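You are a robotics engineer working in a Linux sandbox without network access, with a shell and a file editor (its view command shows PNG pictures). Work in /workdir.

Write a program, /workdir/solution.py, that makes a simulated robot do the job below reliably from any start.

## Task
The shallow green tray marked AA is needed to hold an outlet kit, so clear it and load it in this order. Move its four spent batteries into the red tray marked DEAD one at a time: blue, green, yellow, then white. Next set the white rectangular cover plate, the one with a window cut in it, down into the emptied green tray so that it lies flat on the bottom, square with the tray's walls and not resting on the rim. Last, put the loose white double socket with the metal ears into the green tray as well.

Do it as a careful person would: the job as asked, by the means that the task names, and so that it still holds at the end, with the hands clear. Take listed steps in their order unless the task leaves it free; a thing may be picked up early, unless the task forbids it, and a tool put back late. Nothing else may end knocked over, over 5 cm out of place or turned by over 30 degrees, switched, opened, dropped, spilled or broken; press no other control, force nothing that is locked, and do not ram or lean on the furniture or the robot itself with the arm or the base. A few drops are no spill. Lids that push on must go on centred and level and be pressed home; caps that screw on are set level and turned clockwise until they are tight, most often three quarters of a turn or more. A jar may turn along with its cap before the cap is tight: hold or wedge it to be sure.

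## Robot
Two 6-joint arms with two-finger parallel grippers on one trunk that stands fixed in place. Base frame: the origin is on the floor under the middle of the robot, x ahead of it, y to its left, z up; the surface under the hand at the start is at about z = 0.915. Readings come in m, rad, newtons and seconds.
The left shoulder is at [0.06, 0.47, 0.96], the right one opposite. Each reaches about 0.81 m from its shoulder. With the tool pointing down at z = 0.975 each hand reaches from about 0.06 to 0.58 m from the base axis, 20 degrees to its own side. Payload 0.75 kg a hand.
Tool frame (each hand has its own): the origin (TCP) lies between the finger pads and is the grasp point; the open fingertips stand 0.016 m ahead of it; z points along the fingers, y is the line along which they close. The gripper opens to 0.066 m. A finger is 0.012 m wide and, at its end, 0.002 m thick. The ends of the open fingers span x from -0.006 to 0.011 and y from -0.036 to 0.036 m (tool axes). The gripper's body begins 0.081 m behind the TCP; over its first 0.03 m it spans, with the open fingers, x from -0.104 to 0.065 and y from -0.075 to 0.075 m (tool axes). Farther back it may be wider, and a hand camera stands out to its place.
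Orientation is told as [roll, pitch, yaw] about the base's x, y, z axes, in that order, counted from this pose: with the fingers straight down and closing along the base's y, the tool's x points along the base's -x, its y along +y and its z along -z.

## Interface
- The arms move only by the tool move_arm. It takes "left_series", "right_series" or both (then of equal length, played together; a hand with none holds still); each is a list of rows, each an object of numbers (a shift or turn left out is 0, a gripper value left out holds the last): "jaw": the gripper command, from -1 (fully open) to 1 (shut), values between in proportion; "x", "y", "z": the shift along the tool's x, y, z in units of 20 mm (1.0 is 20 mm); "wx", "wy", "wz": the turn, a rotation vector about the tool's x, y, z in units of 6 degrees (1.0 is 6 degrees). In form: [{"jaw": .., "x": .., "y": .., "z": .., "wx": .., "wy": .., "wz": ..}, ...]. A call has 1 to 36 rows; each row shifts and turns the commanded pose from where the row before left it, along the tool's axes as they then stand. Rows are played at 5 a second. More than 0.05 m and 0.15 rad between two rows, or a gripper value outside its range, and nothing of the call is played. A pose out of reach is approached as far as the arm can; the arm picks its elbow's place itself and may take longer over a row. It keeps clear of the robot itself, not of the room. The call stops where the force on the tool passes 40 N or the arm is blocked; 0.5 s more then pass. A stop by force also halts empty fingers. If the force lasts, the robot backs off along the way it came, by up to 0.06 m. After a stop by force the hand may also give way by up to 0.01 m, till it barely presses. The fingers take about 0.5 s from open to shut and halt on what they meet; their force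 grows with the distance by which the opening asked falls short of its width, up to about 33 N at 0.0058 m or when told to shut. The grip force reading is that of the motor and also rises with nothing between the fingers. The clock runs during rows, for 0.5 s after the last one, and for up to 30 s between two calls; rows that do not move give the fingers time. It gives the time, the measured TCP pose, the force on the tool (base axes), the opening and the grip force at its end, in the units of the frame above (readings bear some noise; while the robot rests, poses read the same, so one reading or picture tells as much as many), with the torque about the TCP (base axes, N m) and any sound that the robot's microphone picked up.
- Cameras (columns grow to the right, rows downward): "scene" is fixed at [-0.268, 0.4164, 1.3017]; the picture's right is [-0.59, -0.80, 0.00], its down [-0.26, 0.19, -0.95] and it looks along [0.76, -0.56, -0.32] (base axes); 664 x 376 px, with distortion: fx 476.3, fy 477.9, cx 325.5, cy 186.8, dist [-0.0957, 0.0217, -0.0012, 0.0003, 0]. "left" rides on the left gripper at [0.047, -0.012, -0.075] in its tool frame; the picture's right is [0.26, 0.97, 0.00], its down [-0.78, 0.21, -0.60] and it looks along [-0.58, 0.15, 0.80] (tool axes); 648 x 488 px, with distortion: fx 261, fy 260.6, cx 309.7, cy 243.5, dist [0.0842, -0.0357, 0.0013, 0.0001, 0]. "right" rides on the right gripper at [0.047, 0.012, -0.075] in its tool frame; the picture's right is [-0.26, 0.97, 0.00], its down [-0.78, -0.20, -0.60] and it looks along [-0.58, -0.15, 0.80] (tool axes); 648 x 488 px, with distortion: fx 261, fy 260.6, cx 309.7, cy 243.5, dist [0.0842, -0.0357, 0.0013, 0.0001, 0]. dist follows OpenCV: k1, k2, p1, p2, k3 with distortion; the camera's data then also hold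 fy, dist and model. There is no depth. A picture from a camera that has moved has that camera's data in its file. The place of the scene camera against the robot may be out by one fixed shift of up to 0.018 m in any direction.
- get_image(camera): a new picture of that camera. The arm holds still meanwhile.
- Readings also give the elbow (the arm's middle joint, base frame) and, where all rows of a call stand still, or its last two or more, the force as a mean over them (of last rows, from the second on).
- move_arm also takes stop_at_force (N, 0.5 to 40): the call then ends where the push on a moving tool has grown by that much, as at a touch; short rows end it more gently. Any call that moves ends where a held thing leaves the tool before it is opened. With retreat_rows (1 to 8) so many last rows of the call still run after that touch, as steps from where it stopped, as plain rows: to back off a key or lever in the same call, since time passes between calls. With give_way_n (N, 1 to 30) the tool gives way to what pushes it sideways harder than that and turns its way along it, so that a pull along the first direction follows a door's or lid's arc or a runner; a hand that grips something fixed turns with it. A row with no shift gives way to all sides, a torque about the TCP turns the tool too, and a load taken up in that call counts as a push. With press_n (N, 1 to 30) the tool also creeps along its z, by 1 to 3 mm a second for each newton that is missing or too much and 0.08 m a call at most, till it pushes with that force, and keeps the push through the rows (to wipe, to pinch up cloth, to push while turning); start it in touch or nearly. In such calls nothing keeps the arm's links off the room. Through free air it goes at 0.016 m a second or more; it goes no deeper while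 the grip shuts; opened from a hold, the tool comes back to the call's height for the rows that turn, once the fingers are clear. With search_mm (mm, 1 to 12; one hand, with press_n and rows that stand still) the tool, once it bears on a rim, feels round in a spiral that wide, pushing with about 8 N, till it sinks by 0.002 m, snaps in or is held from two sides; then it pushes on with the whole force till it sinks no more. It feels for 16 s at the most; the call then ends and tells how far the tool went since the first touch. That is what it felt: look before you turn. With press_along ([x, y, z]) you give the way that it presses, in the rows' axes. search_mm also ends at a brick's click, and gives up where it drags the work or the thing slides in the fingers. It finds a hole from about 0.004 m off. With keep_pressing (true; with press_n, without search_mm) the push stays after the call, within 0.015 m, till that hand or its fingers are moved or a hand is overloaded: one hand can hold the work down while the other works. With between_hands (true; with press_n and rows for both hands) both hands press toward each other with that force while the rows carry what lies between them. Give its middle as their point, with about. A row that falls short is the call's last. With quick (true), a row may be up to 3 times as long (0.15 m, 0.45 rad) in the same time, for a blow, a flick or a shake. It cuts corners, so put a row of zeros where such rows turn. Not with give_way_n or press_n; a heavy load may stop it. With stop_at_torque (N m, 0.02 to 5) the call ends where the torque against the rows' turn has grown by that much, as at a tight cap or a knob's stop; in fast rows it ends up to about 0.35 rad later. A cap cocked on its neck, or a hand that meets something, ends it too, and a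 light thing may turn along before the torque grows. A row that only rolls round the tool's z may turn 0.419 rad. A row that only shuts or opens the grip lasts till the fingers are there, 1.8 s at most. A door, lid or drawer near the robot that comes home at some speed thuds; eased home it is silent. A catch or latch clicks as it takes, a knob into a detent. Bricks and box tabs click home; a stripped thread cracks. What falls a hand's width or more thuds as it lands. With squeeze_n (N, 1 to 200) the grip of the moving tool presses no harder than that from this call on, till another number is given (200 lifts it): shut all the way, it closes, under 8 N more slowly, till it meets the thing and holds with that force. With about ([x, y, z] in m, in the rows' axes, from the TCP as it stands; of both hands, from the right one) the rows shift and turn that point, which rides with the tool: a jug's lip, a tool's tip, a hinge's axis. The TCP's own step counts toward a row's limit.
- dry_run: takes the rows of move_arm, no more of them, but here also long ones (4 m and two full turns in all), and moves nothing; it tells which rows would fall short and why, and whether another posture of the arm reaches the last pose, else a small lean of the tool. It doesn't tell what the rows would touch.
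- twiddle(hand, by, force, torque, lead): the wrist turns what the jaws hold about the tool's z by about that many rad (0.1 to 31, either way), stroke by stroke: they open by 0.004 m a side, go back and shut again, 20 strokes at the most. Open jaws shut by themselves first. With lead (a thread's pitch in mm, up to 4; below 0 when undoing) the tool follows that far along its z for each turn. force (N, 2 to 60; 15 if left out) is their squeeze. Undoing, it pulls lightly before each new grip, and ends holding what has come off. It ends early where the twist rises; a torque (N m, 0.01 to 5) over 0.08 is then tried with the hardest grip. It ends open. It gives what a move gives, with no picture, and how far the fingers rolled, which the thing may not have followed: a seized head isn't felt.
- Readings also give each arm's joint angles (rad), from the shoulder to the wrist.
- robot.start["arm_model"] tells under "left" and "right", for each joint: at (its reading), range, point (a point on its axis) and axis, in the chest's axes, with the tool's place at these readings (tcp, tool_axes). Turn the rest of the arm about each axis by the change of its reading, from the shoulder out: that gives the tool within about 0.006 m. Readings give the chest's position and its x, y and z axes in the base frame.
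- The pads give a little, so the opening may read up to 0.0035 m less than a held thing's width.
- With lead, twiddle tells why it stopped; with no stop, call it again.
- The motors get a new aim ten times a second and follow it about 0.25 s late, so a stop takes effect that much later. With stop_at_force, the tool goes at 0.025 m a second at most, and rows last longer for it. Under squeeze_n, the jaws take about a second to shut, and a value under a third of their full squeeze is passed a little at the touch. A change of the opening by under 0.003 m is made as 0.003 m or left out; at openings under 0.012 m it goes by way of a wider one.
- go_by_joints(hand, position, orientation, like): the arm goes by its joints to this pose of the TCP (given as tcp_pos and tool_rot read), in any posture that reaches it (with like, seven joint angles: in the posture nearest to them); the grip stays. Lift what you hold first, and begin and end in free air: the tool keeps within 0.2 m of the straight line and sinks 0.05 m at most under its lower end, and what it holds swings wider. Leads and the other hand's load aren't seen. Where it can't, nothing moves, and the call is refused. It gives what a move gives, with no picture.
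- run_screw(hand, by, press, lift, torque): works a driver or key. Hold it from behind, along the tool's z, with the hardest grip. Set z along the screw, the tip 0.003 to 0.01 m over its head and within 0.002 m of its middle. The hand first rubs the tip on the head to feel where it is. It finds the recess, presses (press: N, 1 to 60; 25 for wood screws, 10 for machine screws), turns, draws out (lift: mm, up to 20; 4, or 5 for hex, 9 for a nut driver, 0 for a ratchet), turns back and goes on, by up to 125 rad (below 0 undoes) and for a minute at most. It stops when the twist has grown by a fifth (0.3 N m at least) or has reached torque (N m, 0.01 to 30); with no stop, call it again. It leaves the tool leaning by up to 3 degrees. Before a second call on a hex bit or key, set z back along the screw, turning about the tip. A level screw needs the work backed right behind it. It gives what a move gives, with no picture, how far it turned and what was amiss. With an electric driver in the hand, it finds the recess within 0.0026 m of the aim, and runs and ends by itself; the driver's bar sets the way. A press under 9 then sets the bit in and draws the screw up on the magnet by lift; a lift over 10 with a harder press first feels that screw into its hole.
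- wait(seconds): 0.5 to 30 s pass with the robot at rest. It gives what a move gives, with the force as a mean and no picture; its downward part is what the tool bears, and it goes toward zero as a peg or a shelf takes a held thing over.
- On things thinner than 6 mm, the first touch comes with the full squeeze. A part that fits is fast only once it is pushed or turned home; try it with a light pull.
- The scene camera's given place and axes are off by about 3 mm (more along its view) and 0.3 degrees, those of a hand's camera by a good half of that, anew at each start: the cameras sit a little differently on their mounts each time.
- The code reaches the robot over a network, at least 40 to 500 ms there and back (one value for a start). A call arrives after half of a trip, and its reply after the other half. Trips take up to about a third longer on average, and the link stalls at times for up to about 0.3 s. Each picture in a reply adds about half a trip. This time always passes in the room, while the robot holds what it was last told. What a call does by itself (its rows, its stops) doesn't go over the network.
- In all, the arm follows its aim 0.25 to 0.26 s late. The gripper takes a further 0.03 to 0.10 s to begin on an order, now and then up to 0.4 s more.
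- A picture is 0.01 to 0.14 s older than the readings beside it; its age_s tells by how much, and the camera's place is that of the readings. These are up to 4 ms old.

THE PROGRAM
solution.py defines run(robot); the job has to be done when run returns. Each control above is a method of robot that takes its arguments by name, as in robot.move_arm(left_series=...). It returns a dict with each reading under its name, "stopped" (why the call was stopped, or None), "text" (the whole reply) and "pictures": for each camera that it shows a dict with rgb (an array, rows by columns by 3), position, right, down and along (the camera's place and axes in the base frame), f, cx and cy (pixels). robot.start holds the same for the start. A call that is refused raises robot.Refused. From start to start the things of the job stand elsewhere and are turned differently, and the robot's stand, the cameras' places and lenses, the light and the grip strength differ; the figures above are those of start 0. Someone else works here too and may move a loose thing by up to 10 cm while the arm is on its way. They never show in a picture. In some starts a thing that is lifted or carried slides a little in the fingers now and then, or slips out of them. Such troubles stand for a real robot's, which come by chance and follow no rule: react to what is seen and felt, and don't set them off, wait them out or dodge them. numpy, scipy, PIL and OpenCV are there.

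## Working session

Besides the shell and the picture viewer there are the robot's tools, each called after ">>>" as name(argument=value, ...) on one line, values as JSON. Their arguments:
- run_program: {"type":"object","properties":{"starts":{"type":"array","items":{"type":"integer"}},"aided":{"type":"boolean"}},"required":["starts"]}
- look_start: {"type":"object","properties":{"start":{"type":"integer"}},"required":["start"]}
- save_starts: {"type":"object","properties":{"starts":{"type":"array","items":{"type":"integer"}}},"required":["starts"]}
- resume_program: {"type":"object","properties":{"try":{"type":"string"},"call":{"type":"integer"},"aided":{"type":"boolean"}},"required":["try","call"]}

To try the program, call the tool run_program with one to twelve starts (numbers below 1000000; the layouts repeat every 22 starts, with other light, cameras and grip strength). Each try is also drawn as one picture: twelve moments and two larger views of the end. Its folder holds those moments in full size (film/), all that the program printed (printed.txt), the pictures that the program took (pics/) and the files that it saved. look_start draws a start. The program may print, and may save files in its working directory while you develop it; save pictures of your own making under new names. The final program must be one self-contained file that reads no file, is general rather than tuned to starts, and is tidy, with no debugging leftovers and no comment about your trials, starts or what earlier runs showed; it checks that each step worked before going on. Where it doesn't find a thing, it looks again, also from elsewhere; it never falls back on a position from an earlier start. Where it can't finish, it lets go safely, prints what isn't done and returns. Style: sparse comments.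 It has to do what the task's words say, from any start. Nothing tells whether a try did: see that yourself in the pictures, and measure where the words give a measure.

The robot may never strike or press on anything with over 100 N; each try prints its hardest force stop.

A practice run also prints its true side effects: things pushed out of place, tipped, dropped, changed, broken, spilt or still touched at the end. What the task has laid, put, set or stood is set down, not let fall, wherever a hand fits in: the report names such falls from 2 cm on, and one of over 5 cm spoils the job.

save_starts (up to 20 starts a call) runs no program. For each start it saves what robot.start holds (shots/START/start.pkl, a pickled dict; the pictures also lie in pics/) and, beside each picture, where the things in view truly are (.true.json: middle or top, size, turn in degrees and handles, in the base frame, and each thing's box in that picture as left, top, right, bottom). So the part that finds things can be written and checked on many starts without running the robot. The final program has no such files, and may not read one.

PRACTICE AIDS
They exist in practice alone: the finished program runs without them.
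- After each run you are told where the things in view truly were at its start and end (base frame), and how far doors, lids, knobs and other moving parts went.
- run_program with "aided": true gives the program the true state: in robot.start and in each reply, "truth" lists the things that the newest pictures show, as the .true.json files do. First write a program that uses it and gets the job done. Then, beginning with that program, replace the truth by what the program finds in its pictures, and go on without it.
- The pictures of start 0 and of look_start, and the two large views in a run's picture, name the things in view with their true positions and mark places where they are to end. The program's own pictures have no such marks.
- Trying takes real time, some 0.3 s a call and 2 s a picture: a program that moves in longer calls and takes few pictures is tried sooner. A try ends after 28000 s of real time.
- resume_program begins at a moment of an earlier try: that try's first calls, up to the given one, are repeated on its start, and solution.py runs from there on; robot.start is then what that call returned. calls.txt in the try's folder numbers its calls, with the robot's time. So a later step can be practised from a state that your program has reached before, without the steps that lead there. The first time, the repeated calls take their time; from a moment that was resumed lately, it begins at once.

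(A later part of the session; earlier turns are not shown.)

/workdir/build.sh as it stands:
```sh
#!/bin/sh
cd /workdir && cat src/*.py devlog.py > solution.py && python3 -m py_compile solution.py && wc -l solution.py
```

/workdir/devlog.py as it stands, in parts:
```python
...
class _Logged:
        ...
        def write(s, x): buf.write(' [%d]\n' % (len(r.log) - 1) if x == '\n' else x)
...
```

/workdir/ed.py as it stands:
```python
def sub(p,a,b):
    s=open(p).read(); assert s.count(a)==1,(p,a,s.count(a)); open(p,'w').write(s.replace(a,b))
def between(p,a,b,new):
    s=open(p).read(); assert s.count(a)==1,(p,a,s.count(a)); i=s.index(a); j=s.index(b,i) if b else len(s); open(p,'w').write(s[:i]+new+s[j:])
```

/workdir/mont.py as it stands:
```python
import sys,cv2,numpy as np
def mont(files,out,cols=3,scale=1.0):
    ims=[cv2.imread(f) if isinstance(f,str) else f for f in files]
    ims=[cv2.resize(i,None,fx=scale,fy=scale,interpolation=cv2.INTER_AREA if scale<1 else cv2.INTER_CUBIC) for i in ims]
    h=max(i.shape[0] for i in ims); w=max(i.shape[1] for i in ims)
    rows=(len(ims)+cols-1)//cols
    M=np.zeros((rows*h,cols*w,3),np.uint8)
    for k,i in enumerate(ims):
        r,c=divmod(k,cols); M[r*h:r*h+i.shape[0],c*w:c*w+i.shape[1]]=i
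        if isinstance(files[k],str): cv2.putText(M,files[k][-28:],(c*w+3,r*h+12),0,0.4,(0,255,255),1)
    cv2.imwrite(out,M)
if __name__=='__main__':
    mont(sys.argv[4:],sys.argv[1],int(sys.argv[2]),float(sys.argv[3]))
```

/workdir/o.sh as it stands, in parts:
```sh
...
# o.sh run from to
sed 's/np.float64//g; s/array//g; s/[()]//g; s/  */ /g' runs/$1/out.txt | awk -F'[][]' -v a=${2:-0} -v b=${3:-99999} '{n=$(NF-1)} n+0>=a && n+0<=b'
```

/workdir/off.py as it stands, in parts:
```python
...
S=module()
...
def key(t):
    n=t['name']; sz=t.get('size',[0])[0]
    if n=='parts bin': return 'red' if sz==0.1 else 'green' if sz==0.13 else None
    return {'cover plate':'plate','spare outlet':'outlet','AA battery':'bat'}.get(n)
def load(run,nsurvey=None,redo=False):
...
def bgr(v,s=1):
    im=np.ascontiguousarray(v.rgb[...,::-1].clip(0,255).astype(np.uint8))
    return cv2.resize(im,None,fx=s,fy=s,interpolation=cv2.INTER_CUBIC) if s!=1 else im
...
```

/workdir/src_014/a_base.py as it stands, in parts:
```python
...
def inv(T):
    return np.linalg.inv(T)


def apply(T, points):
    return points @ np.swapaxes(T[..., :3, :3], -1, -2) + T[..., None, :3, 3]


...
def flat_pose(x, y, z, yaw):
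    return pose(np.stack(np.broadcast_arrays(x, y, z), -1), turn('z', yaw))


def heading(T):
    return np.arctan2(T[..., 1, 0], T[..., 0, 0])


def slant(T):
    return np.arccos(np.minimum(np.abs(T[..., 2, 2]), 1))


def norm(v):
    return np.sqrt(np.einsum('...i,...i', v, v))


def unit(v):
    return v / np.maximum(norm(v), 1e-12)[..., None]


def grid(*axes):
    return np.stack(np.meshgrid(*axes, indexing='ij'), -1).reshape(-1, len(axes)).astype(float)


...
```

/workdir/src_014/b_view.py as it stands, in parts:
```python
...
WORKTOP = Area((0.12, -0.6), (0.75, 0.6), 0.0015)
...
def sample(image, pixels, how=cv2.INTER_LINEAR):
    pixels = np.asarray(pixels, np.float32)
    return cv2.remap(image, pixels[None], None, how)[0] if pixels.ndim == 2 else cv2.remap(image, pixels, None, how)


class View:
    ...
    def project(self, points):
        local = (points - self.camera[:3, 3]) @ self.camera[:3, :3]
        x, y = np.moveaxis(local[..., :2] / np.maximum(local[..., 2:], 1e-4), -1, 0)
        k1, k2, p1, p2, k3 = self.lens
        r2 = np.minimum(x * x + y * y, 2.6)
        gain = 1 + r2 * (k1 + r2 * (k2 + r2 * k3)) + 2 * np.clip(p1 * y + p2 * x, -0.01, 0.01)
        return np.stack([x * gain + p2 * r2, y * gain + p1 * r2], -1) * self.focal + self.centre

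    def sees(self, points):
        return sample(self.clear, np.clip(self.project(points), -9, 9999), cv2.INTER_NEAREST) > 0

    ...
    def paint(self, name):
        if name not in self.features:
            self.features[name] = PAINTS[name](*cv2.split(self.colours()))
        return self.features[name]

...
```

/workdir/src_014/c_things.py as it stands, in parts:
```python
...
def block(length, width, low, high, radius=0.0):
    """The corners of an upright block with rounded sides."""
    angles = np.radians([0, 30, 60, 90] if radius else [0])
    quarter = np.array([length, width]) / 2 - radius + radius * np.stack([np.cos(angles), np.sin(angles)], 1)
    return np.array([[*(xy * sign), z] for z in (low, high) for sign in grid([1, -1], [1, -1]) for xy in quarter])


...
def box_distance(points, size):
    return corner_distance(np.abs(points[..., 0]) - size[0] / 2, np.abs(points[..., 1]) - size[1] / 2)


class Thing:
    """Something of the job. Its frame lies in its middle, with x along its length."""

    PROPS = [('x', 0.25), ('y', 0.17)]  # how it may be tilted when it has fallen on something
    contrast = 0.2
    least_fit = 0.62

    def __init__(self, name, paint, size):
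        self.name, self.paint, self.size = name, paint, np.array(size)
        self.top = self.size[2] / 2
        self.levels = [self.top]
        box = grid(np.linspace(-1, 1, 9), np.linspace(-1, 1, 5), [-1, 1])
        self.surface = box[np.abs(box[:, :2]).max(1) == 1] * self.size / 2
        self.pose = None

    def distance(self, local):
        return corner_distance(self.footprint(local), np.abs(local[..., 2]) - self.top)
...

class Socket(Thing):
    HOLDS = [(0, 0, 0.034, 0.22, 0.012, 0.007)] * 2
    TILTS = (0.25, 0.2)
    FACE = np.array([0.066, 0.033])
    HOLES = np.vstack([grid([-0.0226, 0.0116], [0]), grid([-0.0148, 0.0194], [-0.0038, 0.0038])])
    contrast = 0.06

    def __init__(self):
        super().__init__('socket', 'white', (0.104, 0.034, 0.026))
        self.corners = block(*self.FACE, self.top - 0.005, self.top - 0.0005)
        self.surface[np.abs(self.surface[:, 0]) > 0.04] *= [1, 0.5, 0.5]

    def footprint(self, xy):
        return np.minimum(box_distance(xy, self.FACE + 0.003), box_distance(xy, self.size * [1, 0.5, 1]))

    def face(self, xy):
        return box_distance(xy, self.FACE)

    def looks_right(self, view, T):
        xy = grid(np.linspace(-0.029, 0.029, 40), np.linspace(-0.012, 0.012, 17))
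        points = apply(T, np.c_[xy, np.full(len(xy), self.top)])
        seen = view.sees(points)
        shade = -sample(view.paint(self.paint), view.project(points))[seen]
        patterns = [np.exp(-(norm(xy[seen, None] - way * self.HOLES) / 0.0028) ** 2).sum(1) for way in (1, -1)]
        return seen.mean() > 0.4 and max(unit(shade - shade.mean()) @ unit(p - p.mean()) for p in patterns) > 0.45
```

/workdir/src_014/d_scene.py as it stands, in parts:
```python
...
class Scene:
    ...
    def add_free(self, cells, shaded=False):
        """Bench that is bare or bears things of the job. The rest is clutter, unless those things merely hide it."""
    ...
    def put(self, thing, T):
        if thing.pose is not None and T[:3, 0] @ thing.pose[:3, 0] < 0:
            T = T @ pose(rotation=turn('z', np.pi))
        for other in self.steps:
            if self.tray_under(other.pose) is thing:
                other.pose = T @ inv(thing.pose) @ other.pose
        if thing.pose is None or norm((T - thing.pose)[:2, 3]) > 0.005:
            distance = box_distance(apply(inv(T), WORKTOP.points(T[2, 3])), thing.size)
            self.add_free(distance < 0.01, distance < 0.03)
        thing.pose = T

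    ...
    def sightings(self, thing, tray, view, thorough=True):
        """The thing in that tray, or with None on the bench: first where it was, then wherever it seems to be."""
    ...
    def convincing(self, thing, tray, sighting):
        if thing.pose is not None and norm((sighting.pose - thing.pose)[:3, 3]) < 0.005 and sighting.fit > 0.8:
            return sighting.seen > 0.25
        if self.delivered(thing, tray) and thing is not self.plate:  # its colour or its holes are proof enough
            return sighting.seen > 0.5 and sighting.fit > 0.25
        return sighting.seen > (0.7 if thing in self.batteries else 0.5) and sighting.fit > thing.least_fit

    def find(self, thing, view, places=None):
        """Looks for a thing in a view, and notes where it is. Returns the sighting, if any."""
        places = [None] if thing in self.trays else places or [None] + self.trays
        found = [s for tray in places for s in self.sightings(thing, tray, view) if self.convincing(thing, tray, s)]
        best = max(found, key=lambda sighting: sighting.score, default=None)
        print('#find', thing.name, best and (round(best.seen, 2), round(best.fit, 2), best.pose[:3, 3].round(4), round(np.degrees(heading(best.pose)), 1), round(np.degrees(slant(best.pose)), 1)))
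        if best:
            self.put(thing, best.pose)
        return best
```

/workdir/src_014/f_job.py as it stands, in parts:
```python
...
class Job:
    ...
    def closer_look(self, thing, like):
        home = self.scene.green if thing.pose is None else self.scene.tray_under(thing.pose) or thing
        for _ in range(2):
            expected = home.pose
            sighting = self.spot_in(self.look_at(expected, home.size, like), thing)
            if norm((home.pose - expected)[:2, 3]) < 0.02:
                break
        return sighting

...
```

>>> run_program(starts=[25,27,36,37,38,39,40,41], aided=true)

```text
start 25: the program ran to its end; ended at 537 s after 234 calls; force stops 0; side effects: none; picture: runs/015_start25/film.png
truly, at the start (base frame, m): AA battery middle [0.512, -0.114, 0.926], turned -92.0 degrees; parts bin middle [0.393, 0.091, 0.935], turned -17.0 degrees; AA battery middle [0.484, -0.113, 0.926], turned -92.0 degrees; AA battery middle [0.456, -0.112, 0.926], turned -92.0 degrees; AA battery middle [0.428, -0.11, 0.926], turned -92.0 degrees; cover plate middle [0.341, -0.326, 0.917], turned -102.0 degrees; aa bin top [0.472, -0.113, 0.919], turned 178.0 degrees; spare outlet middle [0.328, -0.142, 0.928], turned 99.0 degrees; parts bin middle [0.472, -0.113, 0.926], turned 178.0 degrees; battery pack middle [0.61, 0.45, 0.941], turned -90.0 degrees; outlet tester middle [0.581, -0.217, 0.933], turned -70.0 degrees; voltage pen middle [0.576, 0.207, 0.925], turned -86.0 degrees; shade carton middle [0.66, 0.735, 1.065], turned -90.0 degrees; plaid scarf middle [0.663, 0.745, 1.094], its own corners [[0.548, 0.877, 0.918], [0.541, 0.612, 0.92], [0.769, 0.607, 0.918], [0.762, 0.84, 0.918]], 31% lying open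; nine volt battery middle [0.58, -0.34, 0.923], turned -90.0 degrees; battery tester slider middle [0.62, -0.112, 0.942], slid to -0.0 (shut 0.0, open 0.024)
truly, at the end (base frame, m): AA battery middle [0.414, 0.079, 0.926], turned -114.0 degrees; parts bin middle [0.393, 0.091, 0.935], turned -17.0 degrees; AA battery middle [0.397, 0.123, 0.926], turned 163.0 degrees; AA battery middle [0.366, 0.091, 0.926], turned -103.0 degrees; cover plate middle [0.475, -0.112, 0.921], turned -93.0 degrees; aa bin top [0.473, -0.113, 0.919], turned 178.0 degrees; spare outlet middle [0.473, -0.116, 0.937], turned 103.0 degrees; parts bin middle [0.473, -0.113, 0.926], turned 178.0 degrees; nine volt battery middle [0.58, -0.34, 0.923], turned -90.0 degrees; battery pack middle [0.61, 0.45, 0.941], turned -90.0 degrees; splicing stand middle [0.61, -0.49, 0.932], turned -10.0 degrees; outlet tester middle [0.581, -0.217, 0.933], turned -70.0 degrees; voltage pen middle [0.576, 0.207, 0.925], turned -86.0 degrees; smoke alarm test button middle [0.67, -0.38, 0.945], slid to -0.0 (shut 0.0, open 0.003)
truly, parts that move: battery tester slider slides from 0 (shut) to 24 (open) mm: -0 at the start, -0 to -0 on the way, -0 at the end; label printer print key slides from 0 (shut) to 3 (open) mm: -0 at the start, -0 to -0 on the way, -0 at the end; label printer word dial turns from 0 (shut) to 140 (open) degrees: 0 at the start, 0 to 0 on the way, 0 at the end; peninsula drawer unit top drawer slides from 0 (shut) to 420 (open) mm: 0 at the start, 0 to 0 on the way, 0 at the end; voltage pen power key slides from 0 (shut) to 3 (open) mm: -0 at the start, -0 to -0 on the way, -0 at the end; smoke alarm test button slides from 0 (shut) to 3 (open) mm: -0 at the start, -0 to -0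 on the way, -0 at the end; label printer switch turns from -7 (shut) to 7 (open) degrees: -7 at the start, -7 to -7 on the way, -7 at the end
TEST DROP  plate 0.973 [165]
Trying again: the cover plate is not in the fingers. [165]
STOPPED stopped in row 7 (right hand): the held thing left the tool; the comma [209]
Trying again: the socket is not in the fingers. [211]
TEST DROP socket 0.976 [230]
Trying again: the socket is not in the fingers. [230]
All done. [233]
real 1060 s, cpu 73 s

start 27: the program ran to its end; ended at 560 s after 276 calls; force stops 0; side effects: none; picture: runs/015_start27/film.png
truly, at the start (base frame, m): AA battery middle [0.463, 0.08, 0.926], turned 175.0 degrees; parts bin middle [0.406, 0.386, 0.935], turned -116.0 degrees; AA battery middle [0.466, 0.108, 0.926], turned 175.0 degrees; AA battery middle [0.468, 0.136, 0.926], turned 175.0 degrees; AA battery middle [0.471, 0.164, 0.926], turned 175.0 degrees; cover plate middle [0.443, -0.15, 0.917], turned -44.0 degrees; aa bin top [0.466, 0.12, 0.919], turned 85.0 degrees; spare outlet middle [0.389, 0.252, 0.928], turned 66.0 degrees; parts bin middle [0.466, 0.12, 0.926], turned 85.0 degrees; wiring box middle [0.59, 0.3, 0.95], turned -5.0 degrees; voltage pen middle [0.576, 0.457, 0.925], turned -86.0 degrees; battery tester slider middle [0.62, 0.138, 0.942], slid to -0.0 (shut 0.0, open 0.024); voltage pen power key middle [0.572, 0.51, 0.937], slid to -0.0 (shut 0.0, open 0.003); battery tester middle [0.63, 0.18, 0.93], turned -90.0 degrees; warm white light bulb middle [0.657, -0.386, 0.942], turned -90.0 degrees; daylight bulb middle [0.663, -0.454, 0.942], turned -90.0 degrees
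truly, at the end (base frame, m): parts bin middle [0.408, 0.386, 0.935], turned -116.0 degrees; cover plate middle [0.465, 0.121, 0.921], turned -5.0 degrees; aa bin top [0.466, 0.12, 0.919], turned 85.0 degrees; spare outlet middle [0.465, 0.121, 0.937], turned 8.0 degrees; parts bin middle [0.466, 0.12, 0.926], turned 85.0 degrees; voltage pen middle [0.576, 0.457, 0.925], turned -86.0 degrees; wiring box middle [0.59, 0.3, 0.95], turned -5.0 degrees; warm white light bulb middle [0.657, -0.386, 0.942], turned -90.0 degrees; parts bin middle [0.66, -0.42, 0.93], turned -90.0 degrees; daylight bulb middle [0.663, -0.454, 0.942], turned -90.0 degrees; splicing stand middle [0.61, -0.24, 0.932], turned -10.0 degrees
truly, parts that move: battery tester slider slides from 0 (shut) to 24 (open) mm: -0 at the start, -0 to -0 on the way, -0 at the end; voltage pen power key slides from 0 (shut) to 3 (open) mm: -0 at the start, -0 to -0 on the way, -0 at the end; smoke alarm test button slides from 0 (shut) to 3 (open) mm: -0 at the start, -0 to -0 on the way, -0 at the end; label printer switch turns from -7 (shut) to 7 (open) degrees: -7 at the start, -7 to -7 on the way, -7 at the end; label printer print key slides from 0 (shut) to 3 (open) mm: -0 at the start, -0 to -0 on the way, -0 at the end; label printer word dial turns from 0 (shut) to 140 (open) degrees: 0 at the start, 0 to 0 on the way, 0 at the end
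Trying again: the cover plate has moved. [144]
TEST DROP  plate 0.949 [161]
Trying again: the cover plate is not in the fingers. [161]
STOPPED stopped in row 9 (left hand): the held thing left the tool; the comman [201]
Trying again: the cover plate is not in the fingers. [201]
TEST DROP socket 0.978 [242]
Trying again: the socket is not in the fingers. [242]
All done. [275]
real 1153 s, cpu 114 s

start 36: the program ran to its end; ended at 726 s after 308 calls; force stops 0; side effects: none; picture: runs/015_start36/film.png
truly, at the start (base frame, m): AA battery middle [0.448, -0.079, 0.926], turned 93.0 degrees; parts bin middle [0.369, 0.143, 0.935], turned 104.0 degrees; AA battery middle [0.476, -0.077, 0.926], turned 93.0 degrees; AA battery middle [0.504, -0.076, 0.926], turned 93.0 degrees; AA battery middle [0.532, -0.074, 0.926], turned 93.0 degrees; cover plate middle [0.38, -0.181, 0.917], turned 86.0 degrees; aa bin top [0.488, -0.076, 0.919], turned 3.0 degrees; spare outlet middle [0.358, -0.008, 0.928], turned -26.0 degrees; parts bin middle [0.488, -0.076, 0.926], turned 3.0 degrees; outlet tester middle [0.581, -0.167, 0.933], turned -70.0 degrees; nine volt battery middle [0.58, -0.29, 0.923], turned -90.0 degrees; wiring box middle [0.59, 0.1, 0.95], turned -5.0 degrees; battery tester slider middle [0.62, -0.062, 0.942], slid to -0.0 (shut 0.0, open 0.024); voltage pen middle [0.576, 0.257, 0.925], turned -86.0 degrees; voltage pen power key middle [0.572, 0.31, 0.937], slid to -0.0 (shut 0.0, open 0.003); battery tester middle [0.63, -0.02, 0.93], turned -90.0 degrees
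truly, at the end (base frame, m): AA battery middle [0.406, 0.219, 0.926], turned 104.0 degrees; parts bin middle [0.375, 0.211, 0.935], turned 104.0 degrees; AA battery middle [0.355, 0.221, 0.926], turned 95.0 degrees; AA battery middle [0.38, 0.195, 0.926], turned 103.0 degrees; AA battery middle [0.385, 0.228, 0.926], turned 116.0 degrees; cover plate middle [0.49, -0.078, 0.921], turned 93.0 degrees; aa bin top [0.488, -0.076, 0.919], turned 3.0 degrees; spare outlet middle [0.488, -0.076, 0.937], turned -74.0 degrees; parts bin middle [0.488, -0.076, 0.926], turned 3.0 degrees; voltage pen power key middle [0.572, 0.31, 0.937], slid to -0.0 (shut 0.0, open 0.003); battery pack middle [0.61, 0.5, 0.941], turned -90.0 degrees; splicing stand middle [0.61, -0.44, 0.932], turned -10.0 degrees; nine volt battery middle [0.58, -0.29, 0.923], turned -90.0 degrees; voltage pen middle [0.576, 0.257, 0.925], turned -86.0 degrees; warm white light bulb middle [0.657, -0.586, 0.942], turned -90.0 degrees; smoke alarm test button middle [0.67, -0.33, 0.945], slid to -0.0 (shut 0.0, open 0.003)
truly, parts that move: battery tester slider slides from 0 (shut) to 24 (open) mm: -0 at the start, -0 to -0 on the way, -0 at the end; voltage pen power key slides from 0 (shut) to 3 (open) mm: -0 at the start, -0 to -0 on the way, -0 at the end; label printer print key slides from 0 (shut) to 3 (open) mm: -0 at the start, -0 to -0 on the way, -0 at the end; smoke alarm test button slides from 0 (shut) to 3 (open) mm: -0 at the start, -0 to -0 on the way, -0 at the end; label printer switch turns from -7 (shut) to 7 (open) degrees: -7 at the start, -7 to -7 on the way, -7 at the end; label printer word dial turns from 0 (shut) to 140 (open) degrees: 0 at the start, 0 to 0 on the way, 0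 at the end
TEST DROP  plate 0.937 [242]
TEST DROP socket 0.975 [265]
Trying again: the socket is not in the fingers. [265]
TEST DROP socket 0.974 [279]
Trying again: the socket is not in the fingers. [279]
All done. [307]
real 1404 s, cpu 97 s

start 37: the program ran to its end; ended at 932 s after 380 calls; force stops 0; side effects: none; picture: runs/015_start37/film.png
truly, at the start (base frame, m): AA battery middle [0.468, -0.047, 0.926], turned -12.0 degrees; parts bin middle [0.355, 0.155, 0.935], turned 106.0 degrees; AA battery middle [0.462, -0.074, 0.926], turned -12.0 degrees; AA battery middle [0.456, -0.101, 0.926], turned -12.0 degrees; AA battery middle [0.45, -0.129, 0.926], turned -12.0 degrees; cover plate middle [0.372, -0.29, 0.917], turned 54.0 degrees; aa bin top [0.46, -0.086, 0.919], turned -102.0 degrees; spare outlet middle [0.34, 0.055, 0.928], turned -97.0 degrees; parts bin middle [0.46, -0.086, 0.926], turned -102.0 degrees; battery pack middle [0.61, 0.45, 0.941], turned -90.0 degrees; outlet tester middle [0.581, -0.217, 0.933], turned -70.0 degrees; voltage pen power key middle [0.572, 0.26, 0.937], slid to -0.0 (shut 0.0, open 0.003); battery tester slider middle [0.62, -0.112, 0.942], slid to -0.0 (shut 0.0, open 0.024); voltage pen middle [0.576, 0.207, 0.925], turned -86.0 degrees; shade carton middle [0.66, 0.735, 1.065], turned -90.0 degrees; plaid scarf middle [0.663, 0.744, 1.094], its own corners [[0.548, 0.876, 0.918], [0.541, 0.612, 0.92], [0.769, 0.607, 0.918], [0.763, 0.84, 0.918]], 31% lying open
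truly, at the end (base frame, m): parts bin middle [0.422, 0.138, 0.935], turned 106.0 degrees; AA battery middle [0.427, 0.113, 0.926], turned 8.0 degrees; AA battery middle [0.433, 0.144, 0.926], turned -165.0 degrees; AA battery middle [0.406, 0.151, 0.926], turned -148.0 degrees; cover plate middle [0.46, -0.087, 0.921], turned 168.0 degrees; aa bin top [0.461, -0.087, 0.919], turned -102.0 degrees; spare outlet middle [0.338, 0.065, 0.932], turned 63.0 degrees; parts bin middle [0.461, -0.087, 0.926], turned -102.0 degrees; battery pack middle [0.61, 0.45, 0.941], turned -90.0 degrees; voltage pen power key middle [0.572, 0.26, 0.937], slid to -0.0 (shut 0.0, open 0.003); nine volt battery middle [0.58, -0.34, 0.923], turned -90.0 degrees; splicing stand middle [0.61, -0.49, 0.932], turned -10.0 degrees; voltage pen middle [0.576, 0.207, 0.925], turned -86.0 degrees; outlet tester middle [0.581, -0.217, 0.933], turned -70.0 degrees; carpenter pencil middle [0.299, 0.881, 0.918], turned -98.0 degrees; smoke alarm test button middle [0.67, -0.38, 0.945], slid to -0.0 (shut 0.0, open 0.003)
truly, parts that move: voltage pen power key slides from 0 (shut) to 3 (open) mm: -0 at the start, -0 to -0 on the way, -0 at the end; battery tester slider slides from 0 (shut) to 24 (open) mm: -0 at the start, -0 to -0 on the way, -0 at the end; label printer print key slides from 0 (shut) to 3 (open) mm: -0 at the start, -0 to -0 on the way, -0 at the end; label printer word dial turns from 0 (shut) to 140 (open) degrees: 0 at the start, 0 to 0 on the way, 0 at the end; smoke alarm test button slides from 0 (shut) to 3 (open) mm: -0 at the start, -0 to -0 on the way, -0 at the end
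TEST DROP socket 0.965 [270]
Trying again: the socket is not in the fingers. [270]
ABORT too many calls [380]
real 1704 s, cpu 158 s

start 38: the program ran to its end; ended at 715 s after 355 calls; force stops 0; side effects: none; picture: runs/015_start38/film.png
truly, at the start (base frame, m): AA battery middle [0.457, 0.085, 0.926], turned 58.0 degrees; parts bin middle [0.435, 0.281, 0.935], turned -112.0 degrees; AA battery middle [0.48, 0.07, 0.926], turned 58.0 degrees; AA battery middle [0.504, 0.055, 0.926], turned 58.0 degrees; AA battery middle [0.528, 0.04, 0.926], turned 58.0 degrees; cover plate middle [0.391, -0.191, 0.917], turned -50.0 degrees; aa bin top [0.491, 0.064, 0.919], turned -32.0 degrees; spare outlet middle [0.286, 0.071, 0.928], turned -5.0 degrees; parts bin middle [0.491, 0.064, 0.926], turned -32.0 degrees; wiring box middle [0.59, 0.2, 0.95], turned -5.0 degrees; outlet tester middle [0.581, -0.067, 0.933], turned -70.0 degrees; nine volt battery middle [0.58, -0.19, 0.923], turned -90.0 degrees; voltage pen middle [0.576, 0.357, 0.925], turned -86.0 degrees; battery tester slider middle [0.62, 0.038, 0.942], slid to -0.0 (shut 0.0, open 0.024); voltage pen power key middle [0.572, 0.41, 0.937], slid to -0.0 (shut 0.0, open 0.003); battery tester middle [0.63, 0.08, 0.93], turned -90.0 degrees
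truly, at the end (base frame, m): parts bin middle [0.435, 0.281, 0.935], turned -112.0 degrees; AA battery middle [0.447, 0.261, 0.926], turned 67.0 degrees; AA battery middle [0.437, 0.278, 0.926], turned 67.0 degrees; cover plate middle [0.491, 0.064, 0.921], turned 56.0 degrees; aa bin top [0.49, 0.063, 0.919], turned -33.0 degrees; spare outlet middle [0.373, 0.199, 0.932], turned -159.0 degrees; parts bin middle [0.49, 0.063, 0.926], turned -33.0 degrees; voltage pen power key middle [0.572, 0.41, 0.937], slid to -0.0 (shut 0.0, open 0.003); voltage pen middle [0.576, 0.357, 0.925], turned -86.0 degrees; splicing stand middle [0.61, -0.34, 0.932], turned -10.0 degrees; warm white light bulb middle [0.657, -0.486, 0.942], turned -90.0 degrees; battery pack middle [0.61, 0.6, 0.941], turned -90.0 degrees; wiring box middle [0.59, 0.2, 0.95], turned -5.0 degrees; parts bin middle [0.66, -0.52, 0.93], turned -90.0 degrees; nine volt battery middle [0.58, -0.19, 0.923], turned -90.0 degrees; daylight bulb middle [0.663, -0.554, 0.942], turned -90.0 degrees
truly, parts that move: battery tester slider slides from 0 (shut) to 24 (open) mm: -0 at the start, -0 to -0 on the way, -0 at the end; voltage pen power key slides from 0 (shut) to 3 (open) mm: -0 at the start, -0 to -0 on the way, -0 at the end; smoke alarm test button slides from 0 (shut) to 3 (open) mm: -0 at the start, -0 to -0 on the way, -0 at the end; label printer print key slides from 0 (shut) to 3 (open) mm: -0 at the start, -0 to -0 on the way, -0 at the end; label printer word dial turns from 0 (shut) to 140 (open) degrees: 0 at the start, 0 to 0 on the way, 0 at the end; label printer switch turns from -7 (shut) to 7 (open) degrees: -7 at the start, -7 to -7 on the way, -7 at the end
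the cover plate is not in the fingers. [156]
Trying again: the fingers missed the cover plate. [174]
TEST DROP socket 0.983 [215]
Trying again: the socket is not in the fingers. [215]
TEST DROP socket 0.979 [231]
Trying again: the socket is not in the fingers. [231]
STOPPED stopped in row 8 (left hand): the held thing left the tool; the comman [245]
Trying again: the socket is not in the fingers. [245]
Giving up: the socket is nowhere to be seen. [354]
Not done: socket into the green tray. [354]
real 1380 s, cpu 119 s

start 39: the program ran to its end; ended at 759 s after 363 calls; force stops 0; side effects: none; picture: runs/015_start39/film.png
truly, at the start (base frame, m): AA battery middle [0.479, -0.164, 0.926], turned -179.0 degrees; parts bin middle [0.439, 0.116, 0.935], turned -138.0 degrees; AA battery middle [0.478, -0.136, 0.926], turned -179.0 degrees; AA battery middle [0.477, -0.108, 0.926], turned -179.0 degrees; AA battery middle [0.477, -0.08, 0.926], turned -179.0 degrees; cover plate middle [0.343, -0.217, 0.917], turned 122.0 degrees; aa bin top [0.477, -0.124, 0.919], turned 91.0 degrees; spare outlet middle [0.301, -0.054, 0.928], turned 172.0 degrees; parts bin middle [0.477, -0.124, 0.926], turned 91.0 degrees; outlet tester middle [0.581, -0.217, 0.933], turned -70.0 degrees; nine volt battery middle [0.58, -0.34, 0.923], turned -90.0 degrees; wiring box middle [0.59, 0.05, 0.95], turned -5.0 degrees; battery tester slider middle [0.62, -0.112, 0.942], slid to -0.0 (shut 0.0, open 0.024); voltage pen middle [0.576, 0.207, 0.925], turned -86.0 degrees; voltage pen power key middle [0.572, 0.26, 0.937], slid to -0.0 (shut 0.0, open 0.003); smoke alarm test button middle [0.67, -0.38, 0.945], slid to -0.0 (shut 0.0, open 0.003)
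truly, at the end (base frame, m): AA battery middle [0.454, 0.14, 0.926], turned 137.0 degrees; parts bin middle [0.438, 0.113, 0.935], turned -138.0 degrees; AA battery middle [0.404, 0.099, 0.926], turned -51.0 degrees; AA battery middle [0.451, 0.113, 0.926], turned -54.0 degrees; AA battery middle [0.431, 0.102, 0.926], turned 128.0 degrees; cover plate middle [0.478, -0.124, 0.921], turned -179.0 degrees; aa bin top [0.477, -0.124, 0.919], turned 91.0 degrees; spare outlet middle [0.476, -0.124, 0.937], turned 169.0 degrees; parts bin middle [0.477, -0.124, 0.926], turned 91.0 degrees; nine volt battery middle [0.58, -0.34, 0.923], turned -90.0 degrees; battery pack middle [0.61, 0.45, 0.941], turned -90.0 degrees; splicing stand middle [0.61, -0.49, 0.932], turned -10.0 degrees; voltage pen power key middle [0.572, 0.26, 0.937], slid to -0.0 (shut 0.0, open 0.003); outlet tester middle [0.581, -0.217, 0.933], turned -70.0 degrees; voltage pen middle [0.576, 0.207, 0.925], turned -86.0 degrees; smoke alarm test button middle [0.67, -0.38, 0.945], slid to -0.0 (shut 0.0, open 0.003)
truly, parts that move: battery tester slider slides from 0 (shut) to 24 (open) mm: -0 at the start, -0 to -0 on the way, -0 at the end; voltage pen power key slides from 0 (shut) to 3 (open) mm: -0 at the start, -0 to -0 on the way, -0 at the end; smoke alarm test button slides from 0 (shut) to 3 (open) mm: -0 at the start, -0 to -0 on the way, -0 at the end; label printer print key slides from 0 (shut) to 3 (open) mm: -0 at the start, -0 to -0 on the way, -0 at the end; label printer word dial turns from 0 (shut) to 140 (open) degrees: 0 at the start, 0 to 0 on the way, 0 at the end; label printer switch turns from -7 (shut) to 7 (open) degrees: -7 at the start, -7 to -7 on the way, -7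 at the end
TEST DROP  plate 0.966 [255]
Trying again: the cover plate is not in the fingers. [255]
TEST DROP socket 0.961 [302]
Trying again: the socket is not in the fingers. [302]
TEST DROP socket 0.978 [318]
Trying again: the socket is not in the fingers. [318]
STOPPED stopped in row 8 (right hand): the held thing left the tool; the comma [330]
Trying again: the socket is not in the fingers. [330]
All done. [362]
real 1464 s, cpu 166 s

start 40: the program ran to its end; ended at 449 s after 234 calls; force stops 0; side effects: none; picture: runs/015_start40/film.png
truly, at the start (base frame, m): AA battery middle [0.451, 0.048, 0.926], turned 112.0 degrees; parts bin middle [0.425, 0.203, 0.935], turned -80.0 degrees; AA battery middle [0.477, 0.059, 0.926], turned 112.0 degrees; AA battery middle [0.503, 0.069, 0.926], turned 112.0 degrees; AA battery middle [0.529, 0.08, 0.926], turned 112.0 degrees; cover plate middle [0.338, -0.112, 0.917], turned 53.0 degrees; aa bin top [0.488, 0.064, 0.919], turned 22.0 degrees; spare outlet middle [0.339, 0.025, 0.928], turned -69.0 degrees; parts bin middle [0.488, 0.064, 0.926], turned 22.0 degrees; wiring box middle [0.59, 0.2, 0.95], turned -5.0 degrees; outlet tester middle [0.581, -0.067, 0.933], turned -70.0 degrees; nine volt battery middle [0.58, -0.19, 0.923], turned -90.0 degrees; voltage pen middle [0.576, 0.357, 0.925], turned -86.0 degrees; battery tester slider middle [0.62, 0.038, 0.942], slid to -0.0 (shut 0.0, open 0.024); battery tester middle [0.63, 0.08, 0.93], turned -90.0 degrees
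truly, at the end (base frame, m): AA battery middle [0.388, 0.195, 0.926], turned 100.0 degrees; parts bin middle [0.421, 0.202, 0.935], turned -80.0 degrees; AA battery middle [0.439, 0.221, 0.926], turned 106.0 degrees; AA battery middle [0.425, 0.19, 0.926], turned 106.0 degrees; AA battery middle [0.405, 0.185, 0.926], turned 103.0 degrees; cover plate middle [0.492, 0.064, 0.921], turned 111.0 degrees; aa bin top [0.487, 0.067, 0.919], turned 21.0 degrees; spare outlet middle [0.488, 0.07, 0.937], turned -82.0 degrees; parts bin middle [0.487, 0.067, 0.926], turned 21.0 degrees; voltage pen middle [0.576, 0.357, 0.925], turned -86.0 degrees; splicing stand middle [0.61, -0.34, 0.932], turned -10.0 degrees; warm white light bulb middle [0.657, -0.486, 0.942], turned -90.0 degrees; wiring box middle [0.59, 0.2, 0.95], turned -5.0 degrees; parts bin middle [0.66, -0.52, 0.93], turned -90.0 degrees
truly, parts that move: battery tester slider slides from 0 (shut) to 24 (open) mm: -0 at the start, -0 to -0 on the way, -0 at the end; smoke alarm test button slides from 0 (shut) to 3 (open) mm: -0 at the start, -0 to -0 on the way, -0 at the end; label printer print key slides from 0 (shut) to 3 (open) mm: -0 at the start, -0 to -0 on the way, -0 at the end; voltage pen power key slides from 0 (shut) to 3 (open) mm: -0 at the start, -0 to -0 on the way, -0 at the end; label printer word dial turns from 0 (shut) to 140 (open) degrees: 0 at the start, 0 to 0 on the way, 0 at the end; label printer switch turns from -7 (shut) to 7 (open) degrees: -7 at the start, -7 to -7 on the way, -7 at the end
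TEST DROP  plate 0.955 [161]
Trying again: the cover plate is not in the fingers. [161]
TEST DROP socket 0.983 [207]
Trying again: the socket is not in the fingers. [207]
All done. [233]
real 896 s, cpu 64 s

start 41: the program ran to its end; ended at 512 s after 264 calls; force stops 0; side effects: none; picture: runs/015_start41/film.png
truly, at the start (base frame, m): AA battery middle [0.411, 0.051, 0.926], turned -1.0 degrees; parts bin middle [0.262, 0.132, 0.935], turned 3.0 degrees; AA battery middle [0.41, 0.023, 0.926], turned -1.0 degrees; AA battery middle [0.41, -0.005, 0.926], turned -1.0 degrees; AA battery middle [0.41, -0.033, 0.926], turned -1.0 degrees; cover plate middle [0.422, -0.218, 0.917], turned -178.0 degrees; aa bin top [0.411, 0.011, 0.919], turned -91.0 degrees; spare outlet middle [0.28, -0.032, 0.928], turned -93.0 degrees; parts bin middle [0.411, 0.011, 0.926], turned -91.0 degrees; wiring box middle [0.54, 0.15, 0.95], turned -5.0 degrees; outlet tester middle [0.531, -0.117, 0.933], turned -70.0 degrees; battery tester slider middle [0.57, -0.012, 0.942], slid to -0.0 (shut 0.0, open 0.024); nine volt battery middle [0.53, -0.24, 0.923], turned -90.0 degrees; battery tester middle [0.58, 0.03, 0.93], turned -90.0 degrees; voltage pen middle [0.526, 0.307, 0.925], turned -86.0 degrees; smoke alarm test button middle [0.62, -0.28, 0.945], slid to -0.0 (shut 0.0, open 0.003)
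truly, at the end (base frame, m): parts bin middle [0.262, 0.135, 0.935], turned 3.0 degrees; AA battery middle [0.249, 0.105, 0.926], turned -3.0 degrees; AA battery middle [0.275, 0.144, 0.926], turned 0.0 degrees; AA battery middle [0.264, 0.13, 0.926], turned 0.0 degrees; cover plate middle [0.416, 0.007, 0.921], turned 179.0 degrees; aa bin top [0.412, 0.009, 0.919], turned -90.0 degrees; spare outlet middle [0.411, 0.011, 0.937], turned -167.0 degrees; parts bin middle [0.412, 0.009, 0.926], turned -90.0 degrees; voltage pen middle [0.526, 0.307, 0.925], turned -86.0 degrees; splicing stand middle [0.56, -0.39, 0.932], turned -10.0 degrees; warm white light bulb middle [0.607, -0.536, 0.942], turned -90.0 degrees; nine volt battery middle [0.53, -0.24, 0.923], turned -90.0 degrees; parts bin middle [0.61, -0.57, 0.93], turned -90.0 degrees; smoke alarm test button middle [0.62, -0.28, 0.945], slid to -0.0 (shut 0.0, open 0.003); daylight bulb middle [0.613, -0.604, 0.942], turned -90.0 degrees; wiring box middle [0.54, 0.15, 0.95], turned -5.0 degrees
truly, parts that move: battery tester slider slides from 0 (shut) to 24 (open) mm: -0 at the start, -0 to -0 on the way, -0 at the end; smoke alarm test button slides from 0 (shut) to 3 (open) mm: -0 at the start, -0 to -0 on the way, -0 at the end; voltage pen power key slides from 0 (shut) to 3 (open) mm: -0 at the start, -0 to -0 on the way, -0 at the end; label printer print key slides from 0 (shut) to 3 (open) mm: -0 at the start, -0 to -0 on the way, -0 at the end; label printer word dial turns from 0 (shut) to 140 (open) degrees: 0 at the start, 0 to 0 on the way, 0 at the end; label printer switch turns from -7 (shut) to 7 (open) degrees: -7 at the start, -7 to -7 on the way, -7 at the end
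TEST DROP  plate 0.977 [155]
Trying again: the cover plate is not in the fingers. [155]
Trying again: the green tray has moved. [177]
TEST DROP socket 0.978 [218]
Trying again: the socket is not in the fingers. [218]
TEST DROP socket 0.982 [233]
Trying again: the socket is not in the fingers. [233]
All done. [263]
real 1085 s, cpu 87 s
```

```bash
cd /workdir && export OMP_NUM_THREADS=1; ./build.sh; cat > t27.py <<'E'
from off import *
ims=[]
for run,a in (('015_start37',270),('015_start38',245)):
    arms,views,log=load(run); n=0
    for v in views:
        t=[t for t in v.truth if key(t)=='outlet']
        if v.call>a and t and n<6:
            c=np.array(t[0]['centre']); d=S.norm(c-v.camera[:3,3]); u=v.project(c[None])[0]
            if not v.sees(c[None])[0] or d>.28: continue
            s=300/(0.14/d*260); M=np.array([[s,0,150-s*u[0]],[0,s,130-s*u[1]]])
            im=cv2.warpAffine(bgr(v),M,(300,260),flags=cv2.INTER_CUBIC); cv2.putText(im,'%s %d'%(run[-2:],v.call),(3,12),0,.45,(0,255,255),1); ims.append(im); n+=1
    print(t)
mont(ims,'v/a.png',4,1)
E
python3 t27.py && echo ok
```

```text
1459 solution.py
cal 0.19210421948947942
[{'name': 'spare outlet', 'centre': [0.338, 0.065, 0.932], 'size': [0.034, 0.104, 0.026], 'yaw': 63.0, 'tilt': 90, 'foot_top_z': [0.915, 0.949]}]
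cal 0.17380391621299748
[{'name': 'spare outlet', 'centre': [0.373, 0.199, 0.932], 'size': [0.034, 0.104, 0.026], 'yaw': -159.0, 'tilt': 90, 'foot_top_z': [0.915, 0.949]}]
ok
```

View /workdir/v/a.png

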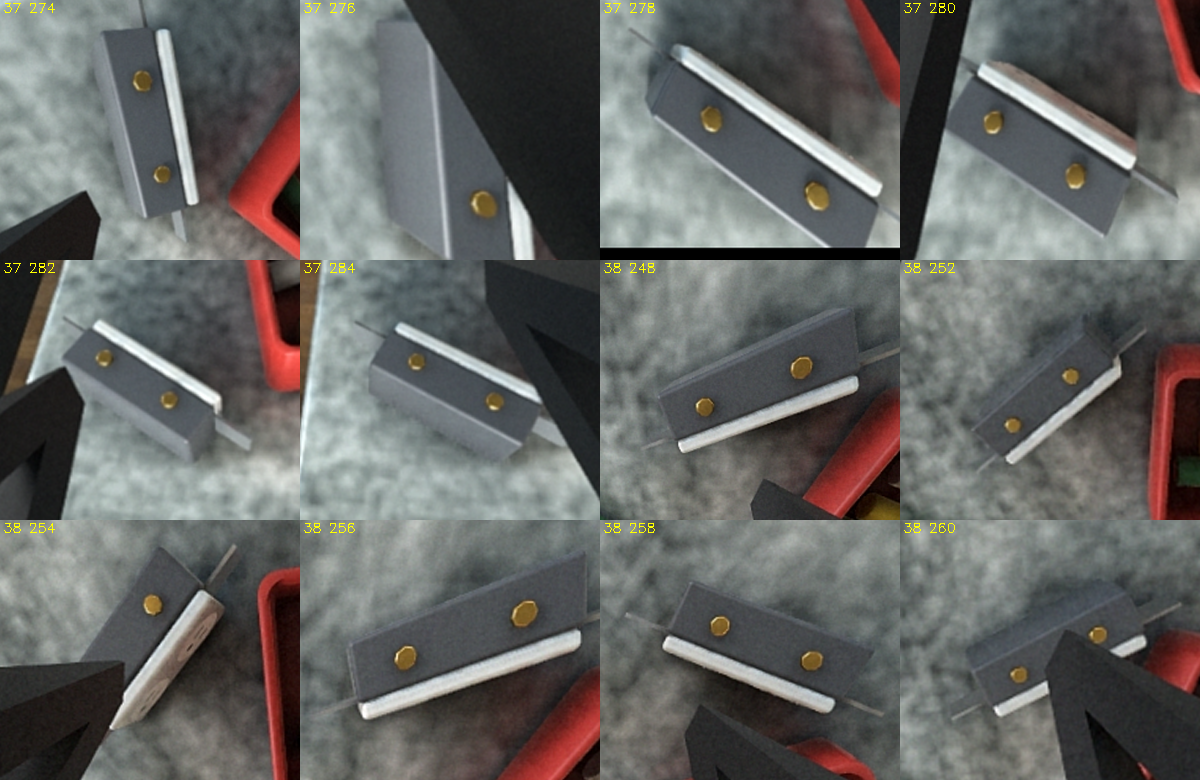

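```bash
cd /workdir && export OMP_NUM_THREADS=1; cat > t28.py <<'E'
from off import *
ims=[]
for run,a in (('015_start37',270),('015_start38',245)):
    arms,views,log=load(run); n=0; side={1:[], -1:[]}
    for v in views:
        t=[t for t in v.truth if key(t)=='outlet']
        if not t: continue
        c=np.array(t[0]['centre']); d=S.norm(c-v.camera[:3,3]); T=S.flat_pose(*c,np.radians(t[0]['yaw']+90))
        if not v.sees(c[None])[0] or d>.25: continue
        g=S.grid(np.arange(-.025,.025,.00025),np.arange(-.05,.05,.00025))
        if v.call>a and n<2 and v.call!=276:
            P=S.apply(T,np.c_[g[:,1],g[:,0],g[:,0]*0+.017]); n+=1
            ims.append(S.sample(bgr(v),v.project(P).reshape(200,400,2)))
        elif v.call<a and abs(c[2]-.928)<.001:
            s=S.unit(S.apply(S.inv(T),v.camera[None,:3,3]))[0,1]
            P=S.apply(T,np.c_[g[:,1],g[:,0]*0+.017*np.sign(s),-g[:,0]])
            if v.sees(P[::50]).mean()>.9: side[int(np.sign(s))].append((abs(s)/d,S.sample(bgr(v),v.project(P).reshape(200,400,2))))
    for s in side.values(): ims.append(max(s,key=lambda x:x[0])[1] if s else np.zeros((200,400,3),np.uint8))
mont(ims,'v/a.png',4,1)
E
python3 t28.py && echo ok
```

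```text
ok
```

View /workdir/v/a.png

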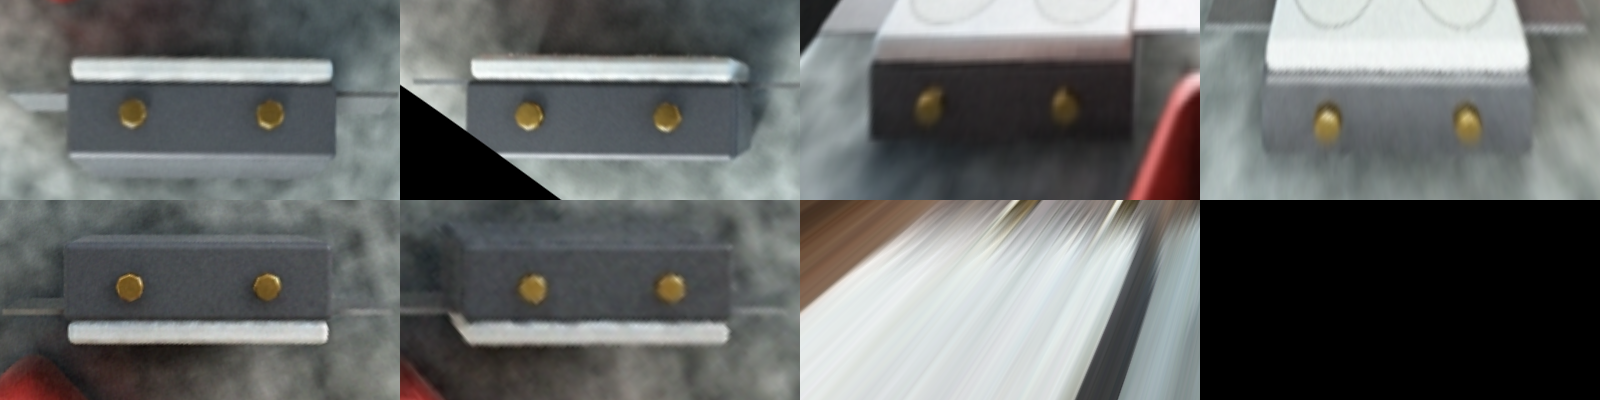

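```bash
cd /workdir && export OMP_NUM_THREADS=1; python3 - <<'E'
from ed import *
C='src/c_things.py'; D='src/d_scene.py'
sub(C,"""    least_fit = 0.62

""","""    least_fit = 0.62
    pose = None

""")
sub(C,"""* self.size / 2
        self.pose = None
""","""* self.size / 2
""")
between(C,"class Socket(Thing):",None,'''class Socket(Thing):
    """It lies face up, or after a fall perhaps on its side, where the face shows as a strip beside two screws."""

    TILTS = (0.25, 0.2)
    HOLES = np.vstack([grid([-0.0226, 0.0116], [0]), grid([-0.0148, 0.0194], [-0.0038, 0.0038])])
    SCREWS = grid([-0.017, 0.017], [-0.0016])
    STRIP = np.array([0, 0.0097, 0])
    contrast = 0.06

    def __init__(self):
        self.lay(on_side=False)

    def lay(self, on_side):
        super().__init__('socket', 'white', (0.104, 0.026, 0.034) if on_side else (0.104, 0.034, 0.026))
        self.on_side, self.white = on_side, (0.066, 0.006 if on_side else 0.033)
        self.holds = [(0, 0, self.size[1], 0.22, 0.012, self.size[2] - 0.019)] * 2
        self.corners = block(*self.white, self.top - (0.001 if on_side else 0.005), self.top - 0.0005)
        self.corners += on_side * self.STRIP
        self.surface[np.abs(self.surface[:, 0]) > 0.04] *= [1, 0.5, 0.5]

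    def footprint(self, xy):
        return np.minimum(box_distance(xy, (0.069, self.size[1] + 0.002)), box_distance(xy, self.size * [1, 0.5, 1]))

    def face(self, xy):
        return box_distance(xy, self.white)

    def candidates(self, *where):
        found = super().candidates(*where)
        if self.on_side:
            return [T @ flat_pose(0, 0, 0, yaw) @ pose(-self.STRIP) for T in found for yaw in (0, np.pi)]
        return found

    def looks_right(self, view, T):
        xy = grid(np.linspace(-0.029, 0.029, 40), np.linspace(-0.012, 0.012, 17))
        points = apply(T, np.c_[xy, np.full(len(xy), self.top)])
        seen = view.sees(points)
        feature, marks = (view.paint('yellow'), self.SCREWS) if self.on_side else (-view.paint('white'), self.HOLES)
        shade = sample(feature, view.project(points))[seen]
        patterns = [np.exp(-(norm(xy[seen, None] - way * marks) / 0.0028) ** 2).sum(1) for way in (1, -1)]
        return seen.mean() > 0.4 and max(unit(shade - shade.mean()) @ unit(p - p.mean()) for p in patterns) > 0.45
''')
s=open(C).read().replace('HOLDS','holds'); open(C,'w').write(s)
sub(D,"if thing.pose is not None and T[:3, 0] @ thing.pose[:3, 0] < 0:","if thing in self.trays and thing.pose is not None and T[:3, 0] @ thing.pose[:3, 0] < 0:")
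sub(D,"""        found = [s for tray in places for s in self.sightings(thing, tray, view) if self.convincing(thing, tray, s)]
""","""        for _ in range(2):
            found = [s for tray in places for s in self.sightings(thing, tray, view) if self.convincing(thing, tray, s)]
            if found or thing is not self.socket:
                break
            thing.lay(not thing.on_side)
""")
E
cat > t29.py <<'E'
from off import *
import io,contextlib
np.set_printoptions(precision=1,suppress=True)
for run,a in (('015_start37',270),('015_start38',245)):
    arms,views,log=load(run); out=[]
    for v in views:
        if v.call<a or v.call>a+64: continue
        sc=S.Scene(); sc.add_free(np.ones(S.WORKTOP.shape,bool))
        L={key(t):t for w in views if w.call>a for t in w.truth if 'centre' in t}
        for n,th,dy in (('green',sc.green,0),('red',sc.red,0),('plate',sc.plate,90)): th.pose=S.flat_pose(*L[n]['centre'],np.radians(L[n]['yaw']+dy))
        c=np.array(L['outlet']['centre']); sc.socket.pose=S.flat_pose(c[0]+.02,c[1]-.01,.928,0)
        with contextlib.redirect_stdout(io.StringIO()): s=sc.find(sc.socket,v)
        vis=v.sees(S.apply(S.flat_pose(*c,np.radians(L['outlet']['yaw']+90)),S.grid(np.linspace(-.033,.033,9),[-.01,.01],[.017]))).mean(); d=S.norm(c-v.camera[:3,3])
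        if s or (vis>.5 and d<.3): print(run,v.call,'vis %.1f d %.2f'%(vis,d),s and (sc.socket.on_side,round(s.seen,2),round(s.fit,2),(S.inv(s.pose)@np.r_[c,1])[:3]*1e3,round((np.degrees(S.heading(s.pose))-L['outlet']['yaw'])%180-90,1),round(np.degrees(S.slant(s.pose)))))
E
python3 t29.py | sed 's/np.float64//g'
```

```text
015_start37 274 vis 1.0 d 0.16 (True, (1.0), (1.0), array([0.2, 1.8, 0. ]), (0.5), 0)
015_start37 278 vis 0.9 d 0.20 (True, (1.0), (0.94), array([0.6, 1.7, 0. ]), (0.2), 0)
015_start37 280 vis 0.9 d 0.20 (True, (1.0), (0.81), array([-13.1,  -4.1, -14.6]), (4.8), 22)
015_start37 282 vis 1.0 d 0.21 (True, (1.0), (0.98), array([-0.6,  2.1,  0. ]), (0.6), 0)
015_start37 284 vis 0.9 d 0.20 (True, (0.87), (1.0), array([0.1, 1.6, 0. ]), (0.4), 0)
015_start37 286 vis 0.9 d 0.21 (True, (1.0), (0.98), array([-0.5,  1.8,  0. ]), (0.8), 0)
015_start37 292 vis 0.9 d 0.27 (True, (1.0), (0.86), array([-4.7, -3. , -6.2]), (1.6), 14)
015_start37 296 vis 1.0 d 0.30 (True, (1.0), (1.0), array([-0.4,  1.7,  0. ]), (0.7), 0)
015_start37 298 vis 1.0 d 0.30 None
015_start37 334 vis 1.0 d 0.16 (True, (1.0), (1.0), array([0.2, 2. , 0. ]), (0.6), 0)
015_start38 248 vis 1.0 d 0.15 (True, (1.0), (1.0), array([0.5, 1.5, 0. ]), (-0.1), 0)
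015_start38 252 vis 1.0 d 0.24 (True, (1.0), (0.98), array([1.1, 1.3, 0. ]), (-0.1), 0)
015_start38 254 vis 0.8 d 0.19 (True, (0.78), (0.79), array([1.6, 1.1, 0. ]), (-2.7), 0)
015_start38 256 vis 1.0 d 0.20 (True, (1.0), (1.0), array([-0.5,  1.1,  0. ]), (0.0), 0)
015_start38 258 vis 1.0 d 0.18 (True, (1.0), (1.0), array([-0.2,  1.4,  0. ]), (0.0), 0)
015_start38 260 vis 0.7 d 0.24 None
015_start38 262 vis 1.0 d 0.24 (True, (1.0), (1.0), array([0.6, 1.3, 0. ]), (-0.2), 0)
015_start38 264 vis 1.0 d 0.25 (True, (1.0), (1.0), array([0.9, 1.5, 0. ]), (-0.1), 0)
015_start38 268 vis 1.0 d 0.25 None
015_start38 279 vis 0.9 d 0.32 (True, (1.0), (0.9), array([16.1, -0.1, -9.3]), (-0.2), 3)
015_start38 303 vis 1.0 d 0.15 (True, (1.0), (1.0), array([0.5, 1.7, 0. ]), (-0.2), 0)
015_start38 309 vis 1.0 d 0.19 (True, (1.0), (1.0), array([0.4, 1.6, 0. ]), (-0.0), 0)
```

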